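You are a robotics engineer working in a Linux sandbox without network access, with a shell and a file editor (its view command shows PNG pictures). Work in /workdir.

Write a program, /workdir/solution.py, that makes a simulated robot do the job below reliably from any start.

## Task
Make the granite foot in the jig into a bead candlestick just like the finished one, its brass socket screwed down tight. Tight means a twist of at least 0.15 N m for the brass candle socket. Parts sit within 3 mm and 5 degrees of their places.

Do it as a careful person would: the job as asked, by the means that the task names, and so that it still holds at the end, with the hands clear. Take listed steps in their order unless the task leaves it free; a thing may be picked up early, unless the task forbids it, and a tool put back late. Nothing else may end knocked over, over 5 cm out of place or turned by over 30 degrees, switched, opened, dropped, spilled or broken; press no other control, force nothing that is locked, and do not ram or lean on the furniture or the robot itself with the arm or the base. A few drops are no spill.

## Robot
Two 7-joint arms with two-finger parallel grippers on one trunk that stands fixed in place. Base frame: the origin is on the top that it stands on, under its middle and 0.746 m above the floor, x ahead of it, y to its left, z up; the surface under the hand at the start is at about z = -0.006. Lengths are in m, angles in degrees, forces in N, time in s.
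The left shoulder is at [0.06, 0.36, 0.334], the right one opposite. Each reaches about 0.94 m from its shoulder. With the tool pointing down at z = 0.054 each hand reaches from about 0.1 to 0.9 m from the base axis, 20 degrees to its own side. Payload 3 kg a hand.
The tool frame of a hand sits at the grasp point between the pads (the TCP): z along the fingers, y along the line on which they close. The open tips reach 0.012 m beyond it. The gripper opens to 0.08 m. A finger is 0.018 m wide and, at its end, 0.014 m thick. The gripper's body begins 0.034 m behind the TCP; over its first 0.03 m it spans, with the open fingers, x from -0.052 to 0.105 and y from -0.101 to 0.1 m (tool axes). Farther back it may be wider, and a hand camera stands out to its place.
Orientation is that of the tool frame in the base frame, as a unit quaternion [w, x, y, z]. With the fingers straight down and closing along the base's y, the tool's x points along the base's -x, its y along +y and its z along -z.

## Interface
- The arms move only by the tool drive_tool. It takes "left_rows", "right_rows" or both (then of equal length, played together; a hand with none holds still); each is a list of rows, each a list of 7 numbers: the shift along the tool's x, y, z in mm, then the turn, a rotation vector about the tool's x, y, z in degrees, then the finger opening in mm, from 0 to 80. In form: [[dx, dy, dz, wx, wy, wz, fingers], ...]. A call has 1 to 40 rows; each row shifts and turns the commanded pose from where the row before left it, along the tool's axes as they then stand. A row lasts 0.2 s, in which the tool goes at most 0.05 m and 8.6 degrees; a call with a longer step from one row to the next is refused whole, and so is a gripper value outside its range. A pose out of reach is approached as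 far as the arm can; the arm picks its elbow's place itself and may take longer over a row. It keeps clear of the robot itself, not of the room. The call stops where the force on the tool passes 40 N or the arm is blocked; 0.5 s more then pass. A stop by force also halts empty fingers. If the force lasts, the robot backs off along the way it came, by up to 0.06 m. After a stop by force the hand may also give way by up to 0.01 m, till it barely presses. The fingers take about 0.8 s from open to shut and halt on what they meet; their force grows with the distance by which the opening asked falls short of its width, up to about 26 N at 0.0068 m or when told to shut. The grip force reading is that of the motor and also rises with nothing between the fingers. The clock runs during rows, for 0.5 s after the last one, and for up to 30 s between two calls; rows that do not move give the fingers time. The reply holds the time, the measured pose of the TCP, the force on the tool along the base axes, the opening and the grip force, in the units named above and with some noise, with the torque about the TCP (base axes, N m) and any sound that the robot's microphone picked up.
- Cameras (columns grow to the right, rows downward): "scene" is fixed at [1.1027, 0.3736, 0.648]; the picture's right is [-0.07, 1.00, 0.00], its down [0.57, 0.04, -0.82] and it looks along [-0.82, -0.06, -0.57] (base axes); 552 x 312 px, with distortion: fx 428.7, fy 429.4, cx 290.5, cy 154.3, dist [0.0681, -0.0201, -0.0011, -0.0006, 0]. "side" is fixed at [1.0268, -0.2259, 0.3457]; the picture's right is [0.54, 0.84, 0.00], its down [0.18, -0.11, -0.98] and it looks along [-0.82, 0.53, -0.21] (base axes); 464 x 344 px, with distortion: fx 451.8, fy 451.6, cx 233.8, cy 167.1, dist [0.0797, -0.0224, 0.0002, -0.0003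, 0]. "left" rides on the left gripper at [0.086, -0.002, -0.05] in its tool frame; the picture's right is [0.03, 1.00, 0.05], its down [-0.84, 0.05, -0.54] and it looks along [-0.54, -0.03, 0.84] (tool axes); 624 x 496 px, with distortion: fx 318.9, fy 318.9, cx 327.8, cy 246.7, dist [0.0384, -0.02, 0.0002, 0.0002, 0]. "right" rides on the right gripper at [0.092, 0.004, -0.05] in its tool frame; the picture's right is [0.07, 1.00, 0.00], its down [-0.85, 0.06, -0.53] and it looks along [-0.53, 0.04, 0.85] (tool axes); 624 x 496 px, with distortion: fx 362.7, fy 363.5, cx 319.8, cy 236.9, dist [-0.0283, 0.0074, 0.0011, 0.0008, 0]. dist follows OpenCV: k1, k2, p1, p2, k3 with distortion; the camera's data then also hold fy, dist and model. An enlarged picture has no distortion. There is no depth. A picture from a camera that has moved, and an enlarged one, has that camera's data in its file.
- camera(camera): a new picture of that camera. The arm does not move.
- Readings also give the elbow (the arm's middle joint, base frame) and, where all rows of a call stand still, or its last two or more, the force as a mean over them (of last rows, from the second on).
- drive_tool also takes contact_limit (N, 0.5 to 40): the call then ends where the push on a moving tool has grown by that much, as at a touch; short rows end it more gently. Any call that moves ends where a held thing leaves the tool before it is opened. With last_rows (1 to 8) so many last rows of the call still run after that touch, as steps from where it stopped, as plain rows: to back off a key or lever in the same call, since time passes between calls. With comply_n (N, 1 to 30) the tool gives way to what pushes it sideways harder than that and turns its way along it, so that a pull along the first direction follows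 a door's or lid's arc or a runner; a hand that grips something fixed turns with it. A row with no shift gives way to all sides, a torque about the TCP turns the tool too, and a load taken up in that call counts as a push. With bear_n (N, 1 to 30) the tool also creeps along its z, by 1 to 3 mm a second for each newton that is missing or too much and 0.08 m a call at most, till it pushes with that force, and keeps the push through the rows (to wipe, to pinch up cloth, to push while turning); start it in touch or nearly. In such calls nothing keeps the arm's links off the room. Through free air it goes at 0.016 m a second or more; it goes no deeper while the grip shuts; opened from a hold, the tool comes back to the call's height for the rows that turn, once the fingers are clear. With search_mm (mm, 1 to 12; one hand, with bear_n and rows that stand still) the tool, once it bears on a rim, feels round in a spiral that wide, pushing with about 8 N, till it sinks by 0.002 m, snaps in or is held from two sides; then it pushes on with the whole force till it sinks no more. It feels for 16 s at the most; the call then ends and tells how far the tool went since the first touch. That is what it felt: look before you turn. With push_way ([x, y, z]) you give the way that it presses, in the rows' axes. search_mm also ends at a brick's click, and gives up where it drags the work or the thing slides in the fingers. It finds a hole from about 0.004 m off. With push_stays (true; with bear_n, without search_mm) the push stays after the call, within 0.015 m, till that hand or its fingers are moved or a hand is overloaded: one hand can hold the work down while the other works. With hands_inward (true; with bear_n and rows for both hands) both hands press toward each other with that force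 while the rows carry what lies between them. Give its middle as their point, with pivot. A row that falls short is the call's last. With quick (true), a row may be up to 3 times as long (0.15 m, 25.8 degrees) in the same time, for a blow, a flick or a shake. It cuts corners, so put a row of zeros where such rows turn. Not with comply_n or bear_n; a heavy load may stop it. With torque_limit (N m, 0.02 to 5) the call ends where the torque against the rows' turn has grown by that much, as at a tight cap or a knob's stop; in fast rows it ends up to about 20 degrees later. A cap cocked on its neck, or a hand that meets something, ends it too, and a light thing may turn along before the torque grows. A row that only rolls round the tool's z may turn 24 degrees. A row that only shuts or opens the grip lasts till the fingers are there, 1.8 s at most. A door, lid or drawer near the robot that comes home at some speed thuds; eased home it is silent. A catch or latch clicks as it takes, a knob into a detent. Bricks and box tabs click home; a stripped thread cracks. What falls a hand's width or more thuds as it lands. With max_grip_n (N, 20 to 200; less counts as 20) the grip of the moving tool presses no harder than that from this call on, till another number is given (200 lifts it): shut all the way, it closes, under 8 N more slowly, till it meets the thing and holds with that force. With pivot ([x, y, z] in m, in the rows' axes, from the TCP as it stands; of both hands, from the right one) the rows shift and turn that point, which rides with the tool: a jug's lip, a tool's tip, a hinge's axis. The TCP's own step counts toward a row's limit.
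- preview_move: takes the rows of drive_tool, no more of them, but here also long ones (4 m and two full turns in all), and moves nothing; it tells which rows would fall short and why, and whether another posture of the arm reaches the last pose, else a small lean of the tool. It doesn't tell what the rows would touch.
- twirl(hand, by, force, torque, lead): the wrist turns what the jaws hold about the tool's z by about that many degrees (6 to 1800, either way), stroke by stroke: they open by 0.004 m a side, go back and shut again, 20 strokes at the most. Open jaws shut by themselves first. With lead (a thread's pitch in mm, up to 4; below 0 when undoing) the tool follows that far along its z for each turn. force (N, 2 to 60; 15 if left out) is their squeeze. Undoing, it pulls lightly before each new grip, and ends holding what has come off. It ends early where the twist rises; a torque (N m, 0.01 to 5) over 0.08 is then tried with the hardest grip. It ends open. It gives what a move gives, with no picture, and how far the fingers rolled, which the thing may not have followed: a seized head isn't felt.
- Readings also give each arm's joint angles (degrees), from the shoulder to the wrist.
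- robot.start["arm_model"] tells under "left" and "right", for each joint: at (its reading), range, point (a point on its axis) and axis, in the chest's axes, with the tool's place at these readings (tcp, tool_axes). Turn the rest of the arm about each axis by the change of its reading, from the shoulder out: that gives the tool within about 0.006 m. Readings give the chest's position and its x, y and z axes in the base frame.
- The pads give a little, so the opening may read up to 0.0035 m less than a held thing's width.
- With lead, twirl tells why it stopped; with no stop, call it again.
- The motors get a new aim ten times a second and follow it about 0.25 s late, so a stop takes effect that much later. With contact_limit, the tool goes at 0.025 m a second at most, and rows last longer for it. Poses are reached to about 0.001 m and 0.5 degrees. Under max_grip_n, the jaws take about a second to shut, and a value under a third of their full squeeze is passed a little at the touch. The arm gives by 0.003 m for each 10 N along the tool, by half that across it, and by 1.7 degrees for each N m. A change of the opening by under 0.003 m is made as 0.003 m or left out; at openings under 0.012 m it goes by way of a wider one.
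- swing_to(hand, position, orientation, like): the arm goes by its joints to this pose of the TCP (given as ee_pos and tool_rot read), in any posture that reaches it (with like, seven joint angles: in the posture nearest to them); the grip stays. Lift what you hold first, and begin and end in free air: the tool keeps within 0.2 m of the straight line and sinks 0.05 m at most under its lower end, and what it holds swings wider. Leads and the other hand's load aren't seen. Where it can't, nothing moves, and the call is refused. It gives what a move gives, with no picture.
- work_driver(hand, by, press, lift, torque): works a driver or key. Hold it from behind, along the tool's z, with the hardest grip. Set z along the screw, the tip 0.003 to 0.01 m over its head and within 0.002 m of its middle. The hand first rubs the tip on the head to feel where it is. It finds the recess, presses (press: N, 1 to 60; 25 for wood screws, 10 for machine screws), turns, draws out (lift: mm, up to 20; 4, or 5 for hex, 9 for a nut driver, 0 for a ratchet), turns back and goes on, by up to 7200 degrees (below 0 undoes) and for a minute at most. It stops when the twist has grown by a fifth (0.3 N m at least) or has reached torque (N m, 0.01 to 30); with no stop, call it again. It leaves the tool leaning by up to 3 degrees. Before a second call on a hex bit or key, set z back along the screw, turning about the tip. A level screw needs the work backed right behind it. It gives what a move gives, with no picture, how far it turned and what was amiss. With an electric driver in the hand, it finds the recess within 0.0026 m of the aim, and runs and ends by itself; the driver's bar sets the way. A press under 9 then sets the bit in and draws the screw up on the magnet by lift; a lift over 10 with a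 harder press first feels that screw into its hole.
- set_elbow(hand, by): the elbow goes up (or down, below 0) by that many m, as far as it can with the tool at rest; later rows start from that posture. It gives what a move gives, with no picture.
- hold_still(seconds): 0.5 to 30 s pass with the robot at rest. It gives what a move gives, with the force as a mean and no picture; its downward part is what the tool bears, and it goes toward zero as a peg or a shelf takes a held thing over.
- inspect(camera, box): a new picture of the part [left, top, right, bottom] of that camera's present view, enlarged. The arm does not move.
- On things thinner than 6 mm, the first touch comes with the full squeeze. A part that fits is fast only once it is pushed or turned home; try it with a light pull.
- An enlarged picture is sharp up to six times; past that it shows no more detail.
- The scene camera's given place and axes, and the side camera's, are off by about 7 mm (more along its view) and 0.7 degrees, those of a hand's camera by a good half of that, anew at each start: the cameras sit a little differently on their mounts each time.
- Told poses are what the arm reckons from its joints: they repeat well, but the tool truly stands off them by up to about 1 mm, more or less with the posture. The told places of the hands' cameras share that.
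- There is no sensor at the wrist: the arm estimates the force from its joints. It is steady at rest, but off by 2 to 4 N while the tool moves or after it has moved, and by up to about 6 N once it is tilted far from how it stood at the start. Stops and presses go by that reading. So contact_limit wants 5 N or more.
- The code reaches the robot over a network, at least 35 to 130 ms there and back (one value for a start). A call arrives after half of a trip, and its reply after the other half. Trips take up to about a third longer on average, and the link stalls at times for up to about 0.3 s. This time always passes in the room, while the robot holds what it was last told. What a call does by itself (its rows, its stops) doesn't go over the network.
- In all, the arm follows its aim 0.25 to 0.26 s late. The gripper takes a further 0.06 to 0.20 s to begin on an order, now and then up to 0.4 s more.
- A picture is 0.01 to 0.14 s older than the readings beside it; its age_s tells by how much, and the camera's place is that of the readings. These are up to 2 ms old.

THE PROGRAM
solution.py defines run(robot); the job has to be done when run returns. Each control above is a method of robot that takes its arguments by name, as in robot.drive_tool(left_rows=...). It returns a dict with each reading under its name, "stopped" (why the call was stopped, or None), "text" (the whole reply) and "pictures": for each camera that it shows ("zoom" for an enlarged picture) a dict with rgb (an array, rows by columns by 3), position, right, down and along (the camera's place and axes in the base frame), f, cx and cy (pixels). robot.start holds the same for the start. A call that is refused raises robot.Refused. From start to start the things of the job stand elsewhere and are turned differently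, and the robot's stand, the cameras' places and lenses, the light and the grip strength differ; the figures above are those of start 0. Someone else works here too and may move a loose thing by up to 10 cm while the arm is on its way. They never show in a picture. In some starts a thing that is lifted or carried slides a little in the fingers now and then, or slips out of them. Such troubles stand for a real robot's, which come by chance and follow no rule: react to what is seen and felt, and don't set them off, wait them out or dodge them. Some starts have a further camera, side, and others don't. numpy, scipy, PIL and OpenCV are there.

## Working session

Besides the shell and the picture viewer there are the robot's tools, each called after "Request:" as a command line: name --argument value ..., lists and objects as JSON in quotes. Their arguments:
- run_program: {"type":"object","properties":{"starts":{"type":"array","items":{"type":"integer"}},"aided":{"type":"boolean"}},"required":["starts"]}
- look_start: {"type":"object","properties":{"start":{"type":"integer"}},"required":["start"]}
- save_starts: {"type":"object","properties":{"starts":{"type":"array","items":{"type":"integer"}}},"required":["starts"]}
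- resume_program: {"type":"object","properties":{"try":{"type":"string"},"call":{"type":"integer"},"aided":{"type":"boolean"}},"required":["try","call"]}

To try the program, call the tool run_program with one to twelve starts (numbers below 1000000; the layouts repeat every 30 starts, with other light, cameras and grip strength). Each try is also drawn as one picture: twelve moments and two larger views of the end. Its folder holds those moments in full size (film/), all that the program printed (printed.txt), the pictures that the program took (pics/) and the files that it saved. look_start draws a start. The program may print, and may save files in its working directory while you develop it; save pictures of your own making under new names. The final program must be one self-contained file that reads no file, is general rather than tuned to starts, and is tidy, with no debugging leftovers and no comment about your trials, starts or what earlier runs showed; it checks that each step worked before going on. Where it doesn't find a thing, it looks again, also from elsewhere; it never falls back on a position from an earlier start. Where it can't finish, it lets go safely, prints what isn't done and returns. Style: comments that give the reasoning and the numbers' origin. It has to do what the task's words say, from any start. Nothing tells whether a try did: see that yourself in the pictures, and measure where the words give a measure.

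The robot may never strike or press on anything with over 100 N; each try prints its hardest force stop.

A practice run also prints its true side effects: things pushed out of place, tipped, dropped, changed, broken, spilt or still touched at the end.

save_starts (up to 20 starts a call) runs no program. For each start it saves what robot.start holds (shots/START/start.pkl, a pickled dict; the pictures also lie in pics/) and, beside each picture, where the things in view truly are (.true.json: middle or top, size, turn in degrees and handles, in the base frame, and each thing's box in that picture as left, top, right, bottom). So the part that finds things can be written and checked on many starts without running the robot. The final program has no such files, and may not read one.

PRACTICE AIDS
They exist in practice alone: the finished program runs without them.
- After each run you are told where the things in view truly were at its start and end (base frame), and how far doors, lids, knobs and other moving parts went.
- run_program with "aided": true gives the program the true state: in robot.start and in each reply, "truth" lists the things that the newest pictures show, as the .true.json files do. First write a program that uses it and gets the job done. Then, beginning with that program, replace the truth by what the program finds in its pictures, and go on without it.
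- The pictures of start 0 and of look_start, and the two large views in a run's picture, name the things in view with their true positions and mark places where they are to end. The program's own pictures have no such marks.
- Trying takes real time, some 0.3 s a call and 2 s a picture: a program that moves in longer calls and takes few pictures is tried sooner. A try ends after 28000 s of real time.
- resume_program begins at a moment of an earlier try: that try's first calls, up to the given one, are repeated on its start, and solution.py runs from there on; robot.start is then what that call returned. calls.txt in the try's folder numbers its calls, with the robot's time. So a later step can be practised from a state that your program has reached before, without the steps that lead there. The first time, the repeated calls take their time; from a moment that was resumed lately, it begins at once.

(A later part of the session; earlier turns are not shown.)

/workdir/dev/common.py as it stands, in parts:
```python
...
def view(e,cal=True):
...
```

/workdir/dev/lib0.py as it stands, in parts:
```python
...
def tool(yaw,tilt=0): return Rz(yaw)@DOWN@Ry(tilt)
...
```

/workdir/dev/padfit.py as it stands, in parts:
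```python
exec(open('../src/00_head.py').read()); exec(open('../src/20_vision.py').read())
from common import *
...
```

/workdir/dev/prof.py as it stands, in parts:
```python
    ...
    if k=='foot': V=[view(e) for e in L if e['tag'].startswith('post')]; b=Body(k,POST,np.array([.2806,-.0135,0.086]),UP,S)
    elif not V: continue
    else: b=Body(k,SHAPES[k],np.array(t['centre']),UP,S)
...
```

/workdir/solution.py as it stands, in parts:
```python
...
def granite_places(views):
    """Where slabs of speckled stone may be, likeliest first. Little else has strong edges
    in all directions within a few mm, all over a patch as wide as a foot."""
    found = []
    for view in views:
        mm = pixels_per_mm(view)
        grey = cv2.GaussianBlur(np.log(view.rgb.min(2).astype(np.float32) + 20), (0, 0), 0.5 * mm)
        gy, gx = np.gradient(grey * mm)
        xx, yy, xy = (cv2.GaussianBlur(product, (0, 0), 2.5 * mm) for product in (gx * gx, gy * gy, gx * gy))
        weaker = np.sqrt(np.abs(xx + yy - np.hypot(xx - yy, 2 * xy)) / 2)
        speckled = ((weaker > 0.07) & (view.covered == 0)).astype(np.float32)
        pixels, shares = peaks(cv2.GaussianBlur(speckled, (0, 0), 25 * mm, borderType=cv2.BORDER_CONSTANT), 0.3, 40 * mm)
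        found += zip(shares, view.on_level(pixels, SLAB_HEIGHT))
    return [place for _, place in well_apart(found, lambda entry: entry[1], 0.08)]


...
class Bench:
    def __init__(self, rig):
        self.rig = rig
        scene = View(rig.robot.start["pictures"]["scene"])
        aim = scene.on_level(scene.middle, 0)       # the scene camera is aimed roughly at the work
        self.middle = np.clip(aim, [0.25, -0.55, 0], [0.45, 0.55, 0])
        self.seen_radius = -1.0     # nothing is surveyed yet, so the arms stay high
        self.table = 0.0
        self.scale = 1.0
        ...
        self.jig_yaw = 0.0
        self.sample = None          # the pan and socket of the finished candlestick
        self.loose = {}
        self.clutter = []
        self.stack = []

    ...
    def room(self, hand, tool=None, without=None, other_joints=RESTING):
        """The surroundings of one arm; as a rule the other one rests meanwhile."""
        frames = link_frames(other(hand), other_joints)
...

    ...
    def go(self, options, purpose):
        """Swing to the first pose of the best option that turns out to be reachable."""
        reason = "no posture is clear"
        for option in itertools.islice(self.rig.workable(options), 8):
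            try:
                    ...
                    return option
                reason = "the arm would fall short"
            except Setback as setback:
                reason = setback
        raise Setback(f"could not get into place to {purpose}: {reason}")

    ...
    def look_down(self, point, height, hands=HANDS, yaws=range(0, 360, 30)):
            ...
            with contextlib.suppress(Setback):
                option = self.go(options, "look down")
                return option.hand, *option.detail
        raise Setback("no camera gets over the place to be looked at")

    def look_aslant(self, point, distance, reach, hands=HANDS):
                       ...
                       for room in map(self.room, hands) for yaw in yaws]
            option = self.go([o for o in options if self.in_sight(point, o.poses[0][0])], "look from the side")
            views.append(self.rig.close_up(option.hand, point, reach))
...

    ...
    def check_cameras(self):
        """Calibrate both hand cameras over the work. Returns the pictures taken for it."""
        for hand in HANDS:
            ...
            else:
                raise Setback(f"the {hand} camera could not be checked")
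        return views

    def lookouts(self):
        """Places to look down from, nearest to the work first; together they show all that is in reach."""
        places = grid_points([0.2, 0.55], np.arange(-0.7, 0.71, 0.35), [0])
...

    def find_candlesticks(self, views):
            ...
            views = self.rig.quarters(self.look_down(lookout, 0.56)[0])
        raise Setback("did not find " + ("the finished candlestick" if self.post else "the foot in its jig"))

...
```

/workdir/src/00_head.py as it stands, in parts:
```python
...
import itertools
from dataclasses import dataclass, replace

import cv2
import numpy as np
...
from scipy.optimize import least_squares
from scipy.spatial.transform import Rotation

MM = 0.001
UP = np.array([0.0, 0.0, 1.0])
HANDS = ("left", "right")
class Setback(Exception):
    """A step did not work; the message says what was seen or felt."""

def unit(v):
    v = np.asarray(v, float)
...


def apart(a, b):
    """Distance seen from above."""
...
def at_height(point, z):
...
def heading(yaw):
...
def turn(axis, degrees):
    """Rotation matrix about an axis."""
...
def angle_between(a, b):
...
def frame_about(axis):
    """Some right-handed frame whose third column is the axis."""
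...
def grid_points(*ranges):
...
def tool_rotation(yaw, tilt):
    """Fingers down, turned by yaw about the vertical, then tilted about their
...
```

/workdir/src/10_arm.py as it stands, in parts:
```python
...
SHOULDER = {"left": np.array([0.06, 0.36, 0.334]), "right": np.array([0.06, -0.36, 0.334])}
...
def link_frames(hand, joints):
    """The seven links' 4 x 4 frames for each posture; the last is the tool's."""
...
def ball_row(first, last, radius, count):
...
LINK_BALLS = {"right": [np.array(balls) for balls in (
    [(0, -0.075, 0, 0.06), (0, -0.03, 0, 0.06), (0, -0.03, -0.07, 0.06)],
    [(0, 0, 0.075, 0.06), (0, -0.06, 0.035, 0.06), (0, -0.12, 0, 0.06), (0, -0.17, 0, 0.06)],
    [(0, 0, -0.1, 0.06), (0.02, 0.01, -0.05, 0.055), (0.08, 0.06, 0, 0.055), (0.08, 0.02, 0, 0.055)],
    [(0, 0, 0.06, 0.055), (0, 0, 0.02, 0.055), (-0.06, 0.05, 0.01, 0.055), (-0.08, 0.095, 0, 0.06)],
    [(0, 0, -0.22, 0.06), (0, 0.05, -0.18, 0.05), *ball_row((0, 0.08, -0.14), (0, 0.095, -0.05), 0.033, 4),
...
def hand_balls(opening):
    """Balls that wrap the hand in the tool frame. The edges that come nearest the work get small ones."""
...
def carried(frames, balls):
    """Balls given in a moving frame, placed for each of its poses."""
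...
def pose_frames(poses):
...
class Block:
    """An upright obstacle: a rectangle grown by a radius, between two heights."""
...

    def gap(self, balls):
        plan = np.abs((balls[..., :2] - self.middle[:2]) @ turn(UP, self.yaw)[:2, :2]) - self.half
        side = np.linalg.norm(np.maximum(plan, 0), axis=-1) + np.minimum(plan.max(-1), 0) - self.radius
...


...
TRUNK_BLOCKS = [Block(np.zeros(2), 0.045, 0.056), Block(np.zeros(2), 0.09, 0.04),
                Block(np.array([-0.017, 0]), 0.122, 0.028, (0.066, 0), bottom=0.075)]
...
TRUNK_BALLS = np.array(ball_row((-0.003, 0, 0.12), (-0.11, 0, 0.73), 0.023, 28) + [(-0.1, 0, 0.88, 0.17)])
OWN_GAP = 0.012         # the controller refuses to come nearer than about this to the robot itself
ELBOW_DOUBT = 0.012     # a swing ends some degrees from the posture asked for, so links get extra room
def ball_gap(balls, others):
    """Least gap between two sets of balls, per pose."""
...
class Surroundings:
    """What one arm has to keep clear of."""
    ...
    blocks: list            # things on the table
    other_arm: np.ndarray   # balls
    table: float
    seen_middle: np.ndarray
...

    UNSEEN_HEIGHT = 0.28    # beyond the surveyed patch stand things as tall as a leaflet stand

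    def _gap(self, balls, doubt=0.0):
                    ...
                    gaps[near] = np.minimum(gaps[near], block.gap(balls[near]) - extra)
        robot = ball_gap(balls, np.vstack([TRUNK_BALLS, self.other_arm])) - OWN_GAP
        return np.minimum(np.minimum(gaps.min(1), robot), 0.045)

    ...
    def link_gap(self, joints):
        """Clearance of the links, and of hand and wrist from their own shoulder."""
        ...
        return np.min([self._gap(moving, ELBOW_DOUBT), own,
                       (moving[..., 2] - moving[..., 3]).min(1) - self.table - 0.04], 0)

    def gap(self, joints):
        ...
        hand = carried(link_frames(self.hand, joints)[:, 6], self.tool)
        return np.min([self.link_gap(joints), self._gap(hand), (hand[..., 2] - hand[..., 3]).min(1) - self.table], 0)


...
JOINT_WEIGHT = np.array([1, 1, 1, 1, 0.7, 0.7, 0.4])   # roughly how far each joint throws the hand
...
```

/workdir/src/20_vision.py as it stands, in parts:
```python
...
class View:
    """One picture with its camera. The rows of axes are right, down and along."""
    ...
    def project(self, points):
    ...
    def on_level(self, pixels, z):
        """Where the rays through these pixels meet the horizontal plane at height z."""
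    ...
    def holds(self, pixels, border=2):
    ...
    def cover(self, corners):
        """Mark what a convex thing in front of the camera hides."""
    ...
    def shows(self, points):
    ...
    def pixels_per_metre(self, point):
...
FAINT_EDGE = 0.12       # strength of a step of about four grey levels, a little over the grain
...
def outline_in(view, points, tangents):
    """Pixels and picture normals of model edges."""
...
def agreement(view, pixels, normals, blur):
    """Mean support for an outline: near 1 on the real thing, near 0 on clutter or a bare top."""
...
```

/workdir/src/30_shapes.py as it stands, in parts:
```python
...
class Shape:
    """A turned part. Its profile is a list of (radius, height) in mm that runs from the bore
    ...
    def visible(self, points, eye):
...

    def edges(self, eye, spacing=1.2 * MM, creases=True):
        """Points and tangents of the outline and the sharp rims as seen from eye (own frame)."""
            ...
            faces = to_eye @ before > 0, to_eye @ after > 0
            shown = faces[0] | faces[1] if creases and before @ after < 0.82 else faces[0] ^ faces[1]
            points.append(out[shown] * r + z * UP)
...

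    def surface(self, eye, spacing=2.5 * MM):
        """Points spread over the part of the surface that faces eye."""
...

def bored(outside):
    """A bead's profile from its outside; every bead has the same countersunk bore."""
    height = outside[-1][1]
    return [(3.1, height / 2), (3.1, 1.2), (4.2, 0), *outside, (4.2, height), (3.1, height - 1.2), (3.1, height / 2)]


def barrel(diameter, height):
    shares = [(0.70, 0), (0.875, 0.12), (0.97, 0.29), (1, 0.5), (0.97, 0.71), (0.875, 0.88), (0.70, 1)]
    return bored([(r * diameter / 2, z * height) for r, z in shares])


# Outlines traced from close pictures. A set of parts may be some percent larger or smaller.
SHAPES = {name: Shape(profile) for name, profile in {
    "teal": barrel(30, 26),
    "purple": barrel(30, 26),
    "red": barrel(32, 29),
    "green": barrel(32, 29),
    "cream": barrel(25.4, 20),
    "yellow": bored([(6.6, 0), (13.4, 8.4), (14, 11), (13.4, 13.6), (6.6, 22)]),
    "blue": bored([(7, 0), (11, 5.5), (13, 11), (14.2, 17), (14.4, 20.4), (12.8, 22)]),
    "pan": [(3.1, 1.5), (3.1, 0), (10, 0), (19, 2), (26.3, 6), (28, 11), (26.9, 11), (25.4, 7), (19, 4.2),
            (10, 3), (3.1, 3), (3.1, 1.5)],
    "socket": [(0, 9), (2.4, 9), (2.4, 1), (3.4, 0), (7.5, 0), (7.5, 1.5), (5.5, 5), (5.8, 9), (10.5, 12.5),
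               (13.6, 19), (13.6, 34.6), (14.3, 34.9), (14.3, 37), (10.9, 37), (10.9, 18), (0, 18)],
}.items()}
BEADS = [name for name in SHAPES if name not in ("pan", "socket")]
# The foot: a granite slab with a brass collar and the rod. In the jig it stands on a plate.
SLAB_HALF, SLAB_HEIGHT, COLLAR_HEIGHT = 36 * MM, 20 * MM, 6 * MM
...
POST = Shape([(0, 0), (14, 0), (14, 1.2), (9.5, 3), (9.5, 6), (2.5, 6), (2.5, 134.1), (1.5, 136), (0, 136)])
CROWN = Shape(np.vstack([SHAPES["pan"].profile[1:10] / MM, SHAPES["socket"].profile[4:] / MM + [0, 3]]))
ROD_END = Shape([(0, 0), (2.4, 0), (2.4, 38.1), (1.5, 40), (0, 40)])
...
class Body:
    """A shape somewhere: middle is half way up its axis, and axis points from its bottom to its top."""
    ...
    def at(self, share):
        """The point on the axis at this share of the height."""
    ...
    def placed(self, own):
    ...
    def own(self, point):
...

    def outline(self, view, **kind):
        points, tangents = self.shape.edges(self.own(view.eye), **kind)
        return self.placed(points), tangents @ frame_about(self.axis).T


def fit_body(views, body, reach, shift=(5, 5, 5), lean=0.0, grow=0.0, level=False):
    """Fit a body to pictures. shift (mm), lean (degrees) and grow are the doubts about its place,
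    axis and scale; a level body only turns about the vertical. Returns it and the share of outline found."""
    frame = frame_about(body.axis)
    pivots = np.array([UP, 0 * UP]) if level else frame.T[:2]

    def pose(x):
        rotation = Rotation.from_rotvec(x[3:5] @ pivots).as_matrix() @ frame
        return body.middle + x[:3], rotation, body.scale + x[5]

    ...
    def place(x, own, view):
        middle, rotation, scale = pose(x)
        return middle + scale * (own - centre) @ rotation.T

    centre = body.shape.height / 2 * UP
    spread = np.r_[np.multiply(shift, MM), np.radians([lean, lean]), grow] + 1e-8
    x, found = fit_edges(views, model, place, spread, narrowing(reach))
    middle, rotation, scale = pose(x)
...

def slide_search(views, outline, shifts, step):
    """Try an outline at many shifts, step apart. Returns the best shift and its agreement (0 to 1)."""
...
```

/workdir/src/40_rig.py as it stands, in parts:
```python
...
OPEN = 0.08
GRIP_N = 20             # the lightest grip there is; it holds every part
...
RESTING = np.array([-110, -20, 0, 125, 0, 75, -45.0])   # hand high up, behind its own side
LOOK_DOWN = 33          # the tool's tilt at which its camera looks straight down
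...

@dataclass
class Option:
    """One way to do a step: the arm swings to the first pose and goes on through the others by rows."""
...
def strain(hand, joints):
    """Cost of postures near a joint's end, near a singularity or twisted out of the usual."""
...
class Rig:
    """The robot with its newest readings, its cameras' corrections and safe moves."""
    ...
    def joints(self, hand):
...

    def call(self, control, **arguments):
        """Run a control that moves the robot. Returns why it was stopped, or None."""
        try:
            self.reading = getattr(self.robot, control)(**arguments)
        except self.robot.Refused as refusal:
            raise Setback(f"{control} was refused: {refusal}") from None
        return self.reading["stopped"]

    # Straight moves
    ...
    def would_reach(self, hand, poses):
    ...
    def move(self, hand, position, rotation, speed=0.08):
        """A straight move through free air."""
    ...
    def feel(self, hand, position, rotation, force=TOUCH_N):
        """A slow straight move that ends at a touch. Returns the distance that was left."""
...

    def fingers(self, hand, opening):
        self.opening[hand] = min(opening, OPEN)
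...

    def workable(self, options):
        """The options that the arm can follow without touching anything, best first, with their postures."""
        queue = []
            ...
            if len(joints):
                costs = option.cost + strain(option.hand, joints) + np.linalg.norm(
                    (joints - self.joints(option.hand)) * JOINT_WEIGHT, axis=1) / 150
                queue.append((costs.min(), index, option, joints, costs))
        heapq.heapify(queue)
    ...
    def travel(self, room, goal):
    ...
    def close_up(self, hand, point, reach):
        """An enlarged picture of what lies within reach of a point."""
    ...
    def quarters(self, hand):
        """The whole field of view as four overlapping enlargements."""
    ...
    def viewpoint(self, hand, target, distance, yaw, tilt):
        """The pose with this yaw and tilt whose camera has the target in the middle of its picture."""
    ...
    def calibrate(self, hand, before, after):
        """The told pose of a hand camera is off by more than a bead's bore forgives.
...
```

View /workdir/view/o.png

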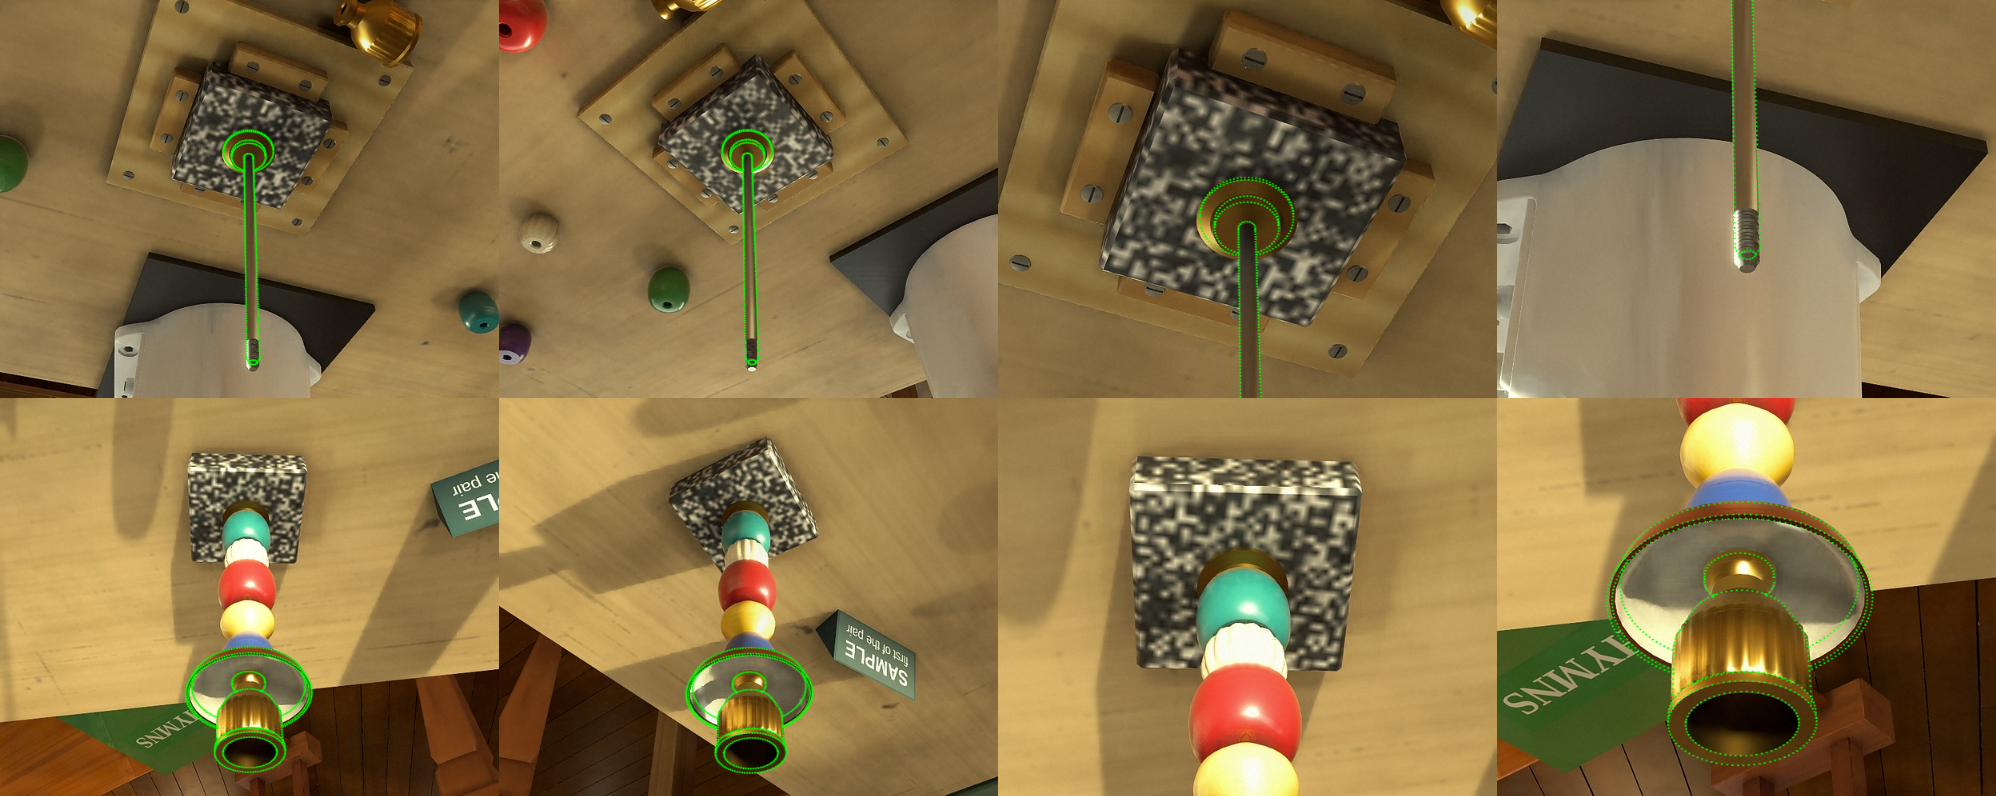

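```bash
cd /workdir; python - <<'EOF'
s=open('src/30_shapes.py').read()
a=s.index('def bored'); b=s.index('BEADS =')
s=s[:a]+'''def bored(outside):
    """A bead's profile from its outside; every bead has the same countersunk bore."""
    height = outside[-1][1]
    return [(2.9, height / 2), (2.9, 0.9), (3.8, 0), *outside, (3.8, height), (2.9, height - 0.9), (2.9, height / 2)]


def mirrored(lower_half):
    return bored(lower_half + [(r, 2 * lower_half[-1][1] - z) for r, z in lower_half[-2::-1]])


# Outlines traced from close pictures. A set of parts may be some percent larger or smaller.
BARREL = mirrored([(10.5, 0), (13, 2.1), (14.6, 7.2), (15, 13)])
BALL = mirrored([(9.6, 0), (12.6, 2.6), (14.5, 6), (15.6, 10), (16, 14.5)])
SHAPES = {name: Shape(profile) for name, profile in {
    "teal": BARREL,
    "purple": BARREL,
    "red": BALL,
    "green": BALL,
    "cream": mirrored([(8.4, 0), (11.1, 2.4), (12.5, 5.8), (12.8, 10)]),
    "yellow": mirrored([(6.4, 0), (13.4, 8), (13.9, 11)]),
    "blue": bored([(6.9, 0), (11.4, 6.2), (13.1, 10.5), (14.4, 17), (14.3, 20.5), (12.8, 22)]),
    "pan": [(2.9, 2), (2.9, 1), (3.8, 0), (10, 0), (19, 2), (26.4, 6.1), (27.9, 11), (26.7, 11), (25, 7.4), (19, 4.2),
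            (10, 3), (2.9, 3), (2.9, 2)],
    "socket": [(0, 9), (2.4, 9), (2.6, 0.9), (3.6, 0), (8, 0), (8, 1.8), (6, 5), (6.4, 9), (11, 12.8),
               (14, 19), (14.1, 34.6), (14.5, 34.9), (14.5, 37), (11, 37), (11, 18), (0, 18)],
}.items()}
'''+s[b:]
s=s.replace('profile[1:10] / MM','profile[2:11] / MM')
s=s.replace('''        return middle + scale * (own - centre) @ rotation.T
''','''        slip = x[6:].reshape(-1, 2)[views.index(view)] @ view.axes[:2]
        return middle + scale * (own - centre) @ rotation.T + slip
''')
s=s.replace('''    spread = np.r_[np.multiply(shift, MM), np.radians([lean, lean]), grow] + 1e-8
''','''    slips = [0.3 * MM * (len(views) > 1)] * (2 * len(views))    # the arm's errors differ from view to view
    spread = np.r_[np.multiply(shift, MM), np.radians([lean, lean]), grow, slips] + 1e-8
''')
open('src/30_shapes.py','w').write(s)
EOF
cd dev; sed -i "s/^S=0.985/S=0.98/; s/elif not V: continue/elif k not in SHAPES: continue/" prof.py; python prof.py
```

```text
teal 3 0.77 0.981 [-0.1  0.6 -0.3] [-0. -0.  1.]
   0.85 [(2.7, 13.0), (2.8, 0.9), (3.8, 0.0), (10.5, 0.0), (13.0, 2.1), (14.6, 7.1), (15.0, 13.0), (14.6, 18.9), (13.0, 23.9), (10.4, 26.1), (3.8, 26.1), (2.9, 25.2), (2.7, 13.0)]
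cream 3 0.42 0.982 [-0.1  0.1 -0.1] [ 0. -0.  1.]
   0.43 [(2.8, 10.0), (2.8, 0.9), (3.8, 0.0), (8.4, 0.0), (11.2, 2.3), (12.6, 5.8), (12.9, 9.8), (12.3, 14.4), (10.7, 17.7), (7.7, 20.5), (3.9, 19.7), (2.9, 18.8), (2.8, 10.0)]
red 3 0.53 0.978 [-0.7 -0.4  0.1] [-0. -0.  1.]
   0.61 [(2.6, 14.5), (2.8, 0.9), (3.8, 0.0), (9.6, 0.0), (13.0, 3.1), (14.5, 5.8), (15.7, 10.1), (16.0, 14.5), (15.7, 18.5), (14.2, 23.5), (12.6, 26.3), (10.0, 28.9), (3.8, 29.0), (2.9, 28.1), (2.5, 14.5)]
yellow 3 0.8 0.978 [-0.3  0.2  1.5] [ 0. -0.  1.]
   0.85 [(2.9, 11.0), (2.9, 0.9), (3.8, 0.0), (6.4, 0.0), (13.4, 8.0), (13.9, 10.9), (13.4, 14.0), (6.5, 22.0), (3.8, 22.0), (2.9, 21.1), (2.8, 11.0)]
blue 3 0.74 0.984 [-0.1 -0.4  0.2] [0. 0. 1.]
   0.79 [(2.9, 11.0), (2.9, 0.9), (3.8, 0.0), (6.9, -0.0), (11.5, 6.5), (13.0, 10.3), (14.3, 17.0), (14.3, 20.6), (12.9, 22.1), (3.8, 22.2), (2.9, 21.2), (2.9, 11.0)]
pan 3 0.69 0.979 [ 0.3  0.1 -0. ] [0. 0. 1.]
   0.92 [(2.9, 2.0), (3.0, 1.0), (3.9, 0.1), (10.0, 0.0), (19.0, 2.0), (26.4, 6.3), (27.8, 11.2), (26.7, 11.2), (24.7, 7.8), (19.0, 4.2), (10.0, 3.0), (2.9, 3.2), (2.9, 2.0)]
socket 3 0.47 0.982 [-0.8 -0.  -1. ] [ 0.701  0.713 -0.001]
   0.56 [(0.0, 9.0), (2.4, 9.0), (2.8, 0.8), (3.6, -0.1), (8.0, -0.0), (8.0, 2.0), (6.0, 5.0), (6.4, 9.0), (10.9, 12.8), (14.0, 19.0), (14.6, 34.9), (14.6, 34.9), (14.5, 36.9), (11.0, 37.0), (11.0, 18.0), (0.0, 18.0)]
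purple 3 0.73 0.981 [-0.5  0.4 -0.2] [-0.  0.  1.]
   0.8 [(2.7, 13.0), (2.9, 0.9), (3.8, 0.0), (10.5, 0.0), (13.0, 2.1), (14.6, 7.2), (15.0, 13.1), (14.6, 18.9), (13.1, 23.8), (10.4, 26.1), (3.8, 26.1), (2.9, 25.2), (2.6, 13.0)]
green 3 0.5 0.982 [-1.1 -0.5 -0.6] [-0.  0.  1.]
   0.62 [(2.7, 14.5), (2.8, 0.9), (3.8, 0.0), (9.6, 0.0), (12.7, 2.8), (14.2, 5.3), (15.1, 10.1), (16.0, 14.7), (15.7, 18.6), (14.1, 23.5), (12.6, 26.3), (10.1, 28.8), (3.8, 29.2), (2.9, 28.3), (2.5, 14.5)]
foot 2 0.42 0.992 [0.3 0.3 8.7] [ 0. -0.  1.]
   0.45 [(0.0, 0.0), (14.2, -0.1), (14.6, 1.1), (8.6, 3.4), (10.1, 6.2), (1.7, 5.6), (1.5, 134.1), (1.2, 136.1), (0.0, 136.0)]
```

View /workdir/view/o.png

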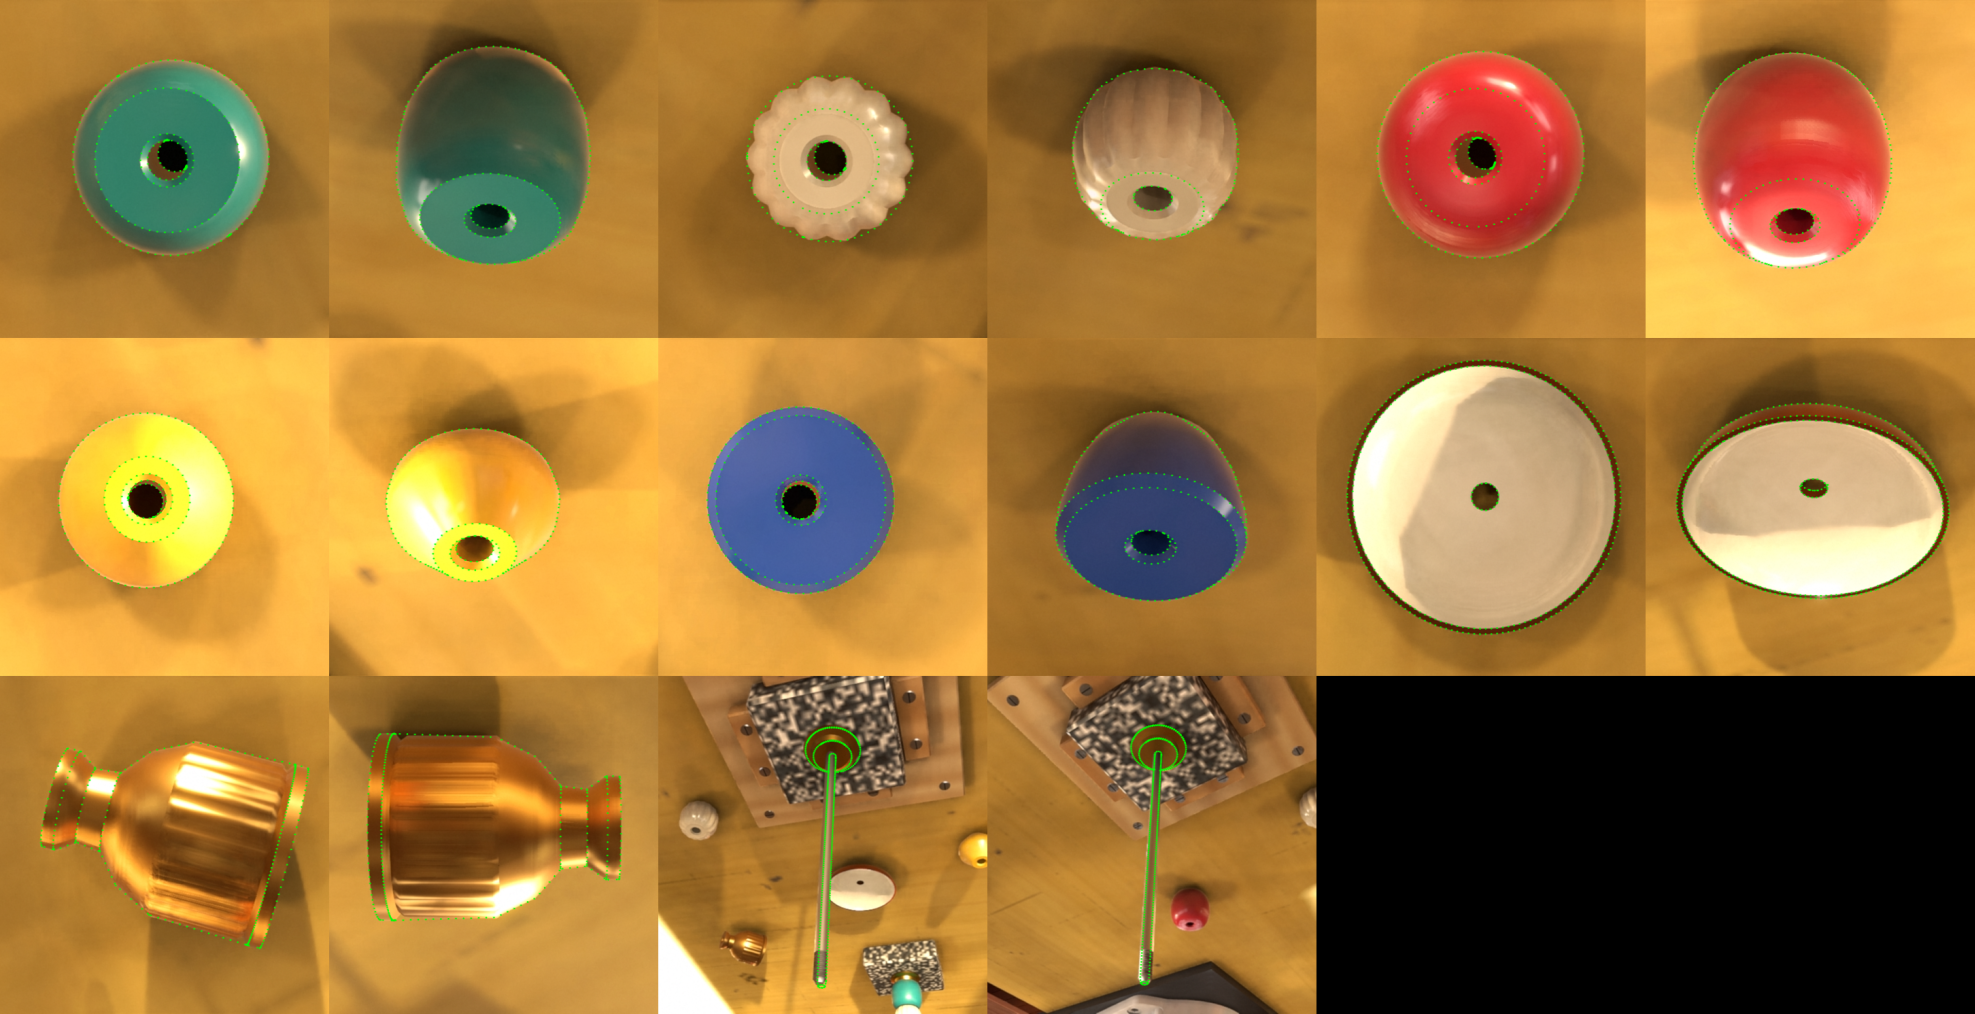

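```bash
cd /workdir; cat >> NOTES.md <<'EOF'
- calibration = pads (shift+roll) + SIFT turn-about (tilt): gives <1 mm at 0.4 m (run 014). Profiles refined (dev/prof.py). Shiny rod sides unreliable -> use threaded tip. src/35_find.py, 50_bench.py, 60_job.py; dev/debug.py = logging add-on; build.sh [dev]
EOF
python - <<'EOF'
s=open('src/30_shapes.py').read()
s=s.replace("mirrored([(9.6, 0), (12.6, 2.6), (14.5, 6), (15.6, 10), (16, 14.5)])","mirrored([(8.8, 0), (11, 1.1), (12.7, 2.7), (14.3, 5.6), (15.7, 10.3), (16, 14.5)])")
s=s.replace("mirrored([(8.4, 0), (11.1, 2.4), (12.5, 5.8), (12.8, 10)])","mirrored([(7.8, 0), (10.9, 2.3), (12.4, 5.7), (12.8, 10)])")
s=s.replace("(26.4, 6.1), (27.9, 11), (26.7, 11), (25, 7.4)","(26.4, 6.1), (27.8, 11), (26.7, 11), (24.7, 7.6)")
a=s.index("# The foot: a granite"); b=s.index("@dataclass\nclass Body")
s=s[:a]+'''SAME_BOTH_WAYS = [name for name in BEADS if name != "blue"]

# The foot is a granite slab with a brass collar and a rod. In the jig it stands on a plate, between cleats.
SLAB_HALF, SLAB_HEIGHT = 36 * MM, 18 * MM
PLATE_HALF, PLATE_HEIGHT = 70 * MM, 9 * MM
CLEAT_REACH = 52 * MM
COLLAR = Shape([(0, 0), (14.3, 0), (14.3, 1.1), (9.6, 3.2), (9.6, 6), (0, 6)])
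POST = Shape([*COLLAR.profile[:-1] / MM, (2.5, 6), (2.5, 135.7), (1.5, 137.6), (0, 137.6)])
THREAD = Shape([(0, 0), (2.45, 0), (2.45, 10.1), (1.5, 12), (0, 12)])
CROWN = Shape(np.vstack([SHAPES["pan"].profile[2:11] / MM, SHAPES["socket"].profile[4:] / MM + [0, 3]]))


'''+s[b:]
s=s.replace('''    def outline(self, view, **kind):
        points, tangents = self.shape.edges(self.own(view.eye), **kind)
''','''    def surface(self, view):
        points = self.placed(self.shape.surface(self.own(view.eye)))
        return points[view.shows(points)]

    def moved(self, position, rotation):
        """The body, given in a frame with this pose, as it stands outside that frame."""
        return replace(self, middle=position + rotation @ self.middle, axis=rotation @ self.axis)

    def within(self, position, rotation):
        return self.moved(-position @ rotation, rotation.T)

    def outline(self, view):
        points, tangents = self.shape.edges(self.own(view.eye))
''')
s=s.replace("def edges(self, eye, spacing=1.2 * MM, creases=True):","def edges(self, eye, spacing=1.2 * MM):").replace("if creases and before @ after","if before @ after")
s=s.replace('''def fit_body(views, body, reach, shift=(5, 5, 5), lean=0.0, grow=0.0, level=False):''','''def fit_body(views, body, reach, shift=(5, 5, 5), lean=0.0, grow=0.0):''')
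s=s.replace('''axis and scale; a level body only turns about the vertical. Returns it and the share of outline found."""
    frame = frame_about(body.axis)
    pivots = np.array([UP, 0 * UP]) if level else frame.T[:2]
''','''axis and scale. Returns the fitted body and the share of its outline that was found."""
    frame = frame_about(body.axis)
''').replace("Rotation.from_rotvec(x[3:5] @ pivots).as_matrix() @ frame","frame @ Rotation.from_rotvec([*x[3:5], 0]).as_matrix()")
a=s.index("def slide_search")
s=s[:a]+'''def support(views, outline, shifts, step):
    """Agreement (0 to 1) of an outline with the pictures at each of many shifts, step apart."""
    total, count = np.zeros(len(shifts)), 0
    for view in views:
        points, tangents = outline(view)
        shown = view.shows(points)
        count += max(shown.sum(), 0.6 * len(shown))     # a mostly hidden outline proves little
        if shown.any():
            some = np.flatnonzero(shown)[::shown.sum() // 150 + 1]
            normals = outline_in(view, points[some], tangents[some])[1]
            blur = 2.0 ** np.round(np.log2(np.clip(0.3 * step * view.pixels_per_metre(points.mean(0)), 1, 8)))
            total += shown.sum() * agreement(view, view.project(points[some] + shifts[:, None]), normals, blur)
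    return total / max(count, 1)


def best_match(views, guesses, step, sideways, upward=0.0):
    """Slide each guessed body about; returns the best agreement and the body as it then stands."""
    shifts = grid_points(*[np.arange(-round(r / step), round(r / step) + 1) * step for r in (sideways, sideways, upward)])
    scores = np.array([support(views, body.outline, shifts, step) for body in guesses])
    guess, shift = np.unravel_index(scores.argmax(), scores.shape)
    return scores.max(), replace(guesses[guess], middle=guesses[guess].middle + shifts[shift])
'''
open('src/30_shapes.py','w').write(s)

s=open('src/10_arm.py').read()
s=s.replace('''    def gap(self, balls):
        plan =''','''    def corners(self):
        ways = np.array([heading(yaw) for yaw in range(15, 360, 30)])
        ring = (np.sign(ways) * [*self.half, 0] + ways * self.radius) @ turn(UP, self.yaw).T
        return np.vstack([ring + at_height(self.middle, z) for z in (max(self.bottom, -0.005), self.top)])

    def gap(self, balls):
        plan =''')
s=s.replace('''    other_arm: np.ndarray   # balls
''','''    balls: np.ndarray       # the mast's pole, the other arm and unknown things
''')
s=s.replace("robot = ball_gap(balls, np.vstack([TRUNK_BALLS, self.other_arm])) - OWN_GAP\n        return np.minimum(np.minimum(gaps.min(1), robot), 0.045)","return np.minimum(np.minimum(gaps.min(1), ball_gap(balls, self.balls) - OWN_GAP), 0.045)")
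s=s.replace('''    UNSEEN_HEIGHT = 0.28    # beyond the surveyed patch stand things as tall as a leaflet stand
''','''    UNSEEN_HEIGHT = 0.27    # beyond the surveyed patch stand things as tall as a leaflet stand
    LOOSE_HEIGHT = 0.042    # loose things may be anywhere, so swings pass over all of them
''')
s=s.replace("- self.table - 0.04], 0)","- self.table - self.LOOSE_HEIGHT], 0)")
s=s.replace('''        return np.min([self.link_gap(joints), self._gap(hand), (hand[..., 2] - hand[..., 3]).min(1) - self.table], 0)''','''        lowest = (hand[..., 2] - hand[..., 3]).min(1)
        return np.min([self.link_gap(joints), self._gap(hand), lowest - self.table - self.LOOSE_HEIGHT], 0)''')
open('src/10_arm.py','w').write(s)
EOF
cat > src/35_find.py <<'EOF'


# ---------------------------------------------------------------------------
# Recognising things
# ---------------------------------------------------------------------------

# Ranges of hue (degrees) and saturation, wide enough for lamplight and daylight alike.
COLOURS = {"teal": (150, 195, 0.3, 1), "green": (85, 138, 0.3, 1), "blue": (210, 245, 0.25, 1),
           "purple": (258, 325, 0.25, 1), "red": (345, 370, 0.5, 1), "yellow": (34, 62, 0.62, 1),
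           "cream": (10, 70, 0, 0.46), "pan": (10, 70, 0, 0.42), "socket": (20, 52, 0.6, 1)}
# How a part can come to rest, as its axis' angle over the horizontal.
REST_ANGLES = {"yellow": (90, 41, 0), "blue": (90, 14, -90), "pan": (90, -90), "socket": (90, 0, -90)}


def colour_likeness(name, rgb):
    hsv = cv2.cvtColor(np.float32(rgb).reshape(1, -1, 3) / 255, cv2.COLOR_RGB2HSV).reshape(np.shape(rgb))
    hue, saturation = hsv[..., 0], hsv[..., 1]
    first, last, palest, fullest = COLOURS[name]
    off_hue = np.abs((hue - (first + last) / 2 + 180) % 360 - 180) - (last - first) / 2
    off_hue = np.maximum(off_hue, 0) * np.clip(saturation / 0.1 - 1, 0, 1)      # white has no hue
    off_saturation = np.maximum(np.maximum(palest - saturation, saturation - fullest), 0)
    return np.exp(-(off_hue / 7) ** 2 - (off_saturation / 0.09) ** 2)


def colour_match(views, body):
    colours = np.vstack([view.colours(body.surface(view)) for view in views])
    return colour_likeness(body.name, colours).mean() if len(colours) else 0.0


def peaks(score, least, spacing):
    """Pixels and values of the local maxima over least, best first."""
    rows, columns = np.nonzero((score == ndimage.maximum_filter(score, int(spacing) * 2 + 1)) & (score > least))
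    order = np.argsort(-score[rows, columns])
    return np.column_stack([columns, rows])[order], score[rows, columns][order]


def well_apart(scored, distance):
    """Of entries that begin with a score and a place, the best at each place."""
    kept = []
    for entry in sorted(scored, key=lambda entry: -entry[0]):
        if all(apart(entry[1], other[1]) > distance for other in kept):
            kept.append(entry)
    return kept


def pixels_per_mm(view):
    return view.pixels_per_metre(view.on_level(view.size / 2, 0.0)) * MM


def blurred(image, sigma):
    return cv2.GaussianBlur(np.float32(image), (0, 0), sigma)


def granite_places(views):
    """Where slabs of speckled stone may be, likeliest first. Little else has strong edges
    in all directions within a few mm, all over a patch as wide as a foot."""
    found = []
    for view in views:
        mm = pixels_per_mm(view)
        gy, gx = np.gradient(blurred(np.log(view.rgb.min(2) + 20.0), 0.5 * mm) * mm)
        xx, yy, xy = (blurred(product, 2.5 * mm) for product in (gx * gx, gy * gy, gx * gy))
        weaker = np.sqrt(np.abs(xx + yy - np.hypot(xx - yy, 2 * xy)) / 2)
        pixels, shares = peaks(blurred((weaker > 0.07) & (view.covered == 0), 25 * mm), 0.3, 40 * mm)
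        found += zip(shares, view.on_level(pixels, SLAB_HEIGHT))
    return [place for _, place in well_apart(found, 0.08)]


def roundness(view, radius):
    """How well the edges at about this distance from each pixel run round it."""
    mm = pixels_per_mm(view)
    half = int((radius / MM + 7) * mm)
    y, x = np.mgrid[-half:half + 1, -half:half + 1]
    ring = np.exp(-0.5 * ((np.hypot(x, y) / mm - radius / MM) / 2.2) ** 2)
    ring = ring / ring.sum() * np.exp(2j * np.arctan2(y, x))
    cosine, sine, strength = cv2.split(view.edges(1.0))
    weight = strength ** 2 / (strength ** 2 + FAINT_EDGE ** 2) * (view.covered == 0)

    def round_ring(image, kernel):
        return cv2.filter2D(image * weight, -1, kernel, borderType=cv2.BORDER_CONSTANT)

    # A straight edge that grazes the ring scores too, so what all runs one way is taken off.
    one_way = np.hypot(round_ring(cosine, np.abs(ring)), round_ring(sine, np.abs(ring)))
    return round_ring(cosine, ring.real) + round_ring(sine, ring.imag) - 0.5 * one_way


def likely_pixels(view, name, scale):
    """The few places in a picture from above that are roundish and coloured like a part."""
    mm, radius = pixels_per_mm(view), SHAPES[name].radius * scale
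    colour = blurred(colour_likeness(name, view.rgb), 0.4 * radius / MM * mm)
    return peaks(roundness(view, radius) * colour, 0.03, 12 * mm)[0][:3]


def resting_poses(name, scale, view, pixel, level):
    """The ways a part may lie on a surface at this level so as to show at this pixel."""
    shape = SHAPES[name]
    for angle in np.radians(REST_ANGLES.get(name, (90, 0))):
        above = scale * ((shape.profile - [0, shape.height / 2]) @ [np.cos(angle), -np.sin(angle)]).max()
        turns = 1 if np.cos(angle) < 0.1 else 9 if angle == 0 and name in SAME_BOTH_WAYS else 18
        for yaw in np.arange(turns) * 20:
            yield Body(name, shape, view.on_level(pixel, level + above),
                       heading(yaw) * np.cos(angle) + UP * np.sin(angle), scale)


def square_outline(middle, half, yaw):
    along = np.repeat([heading(yaw + more) for more in range(0, 360, 90)], 15, 0)
    return middle + half * (np.cross(along, UP) + np.tile(np.linspace(-0.9, 0.9, 15), 4)[:, None] * along), along


def read_beads(views, crown, bottom):
    """The beads of a finished candlestick, from the height bottom up to its pan. At each height
    the bead is taken whose colour and outline fit best; together they must fill the space."""
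    beads = []
    while (left := crown.at(0)[2] - bottom) > 0.01:
        scored = []
        for name, way_up in itertools.product(BEADS, (1, -1)):
            if way_up < 0 and name in SAME_BOTH_WAYS:
                continue
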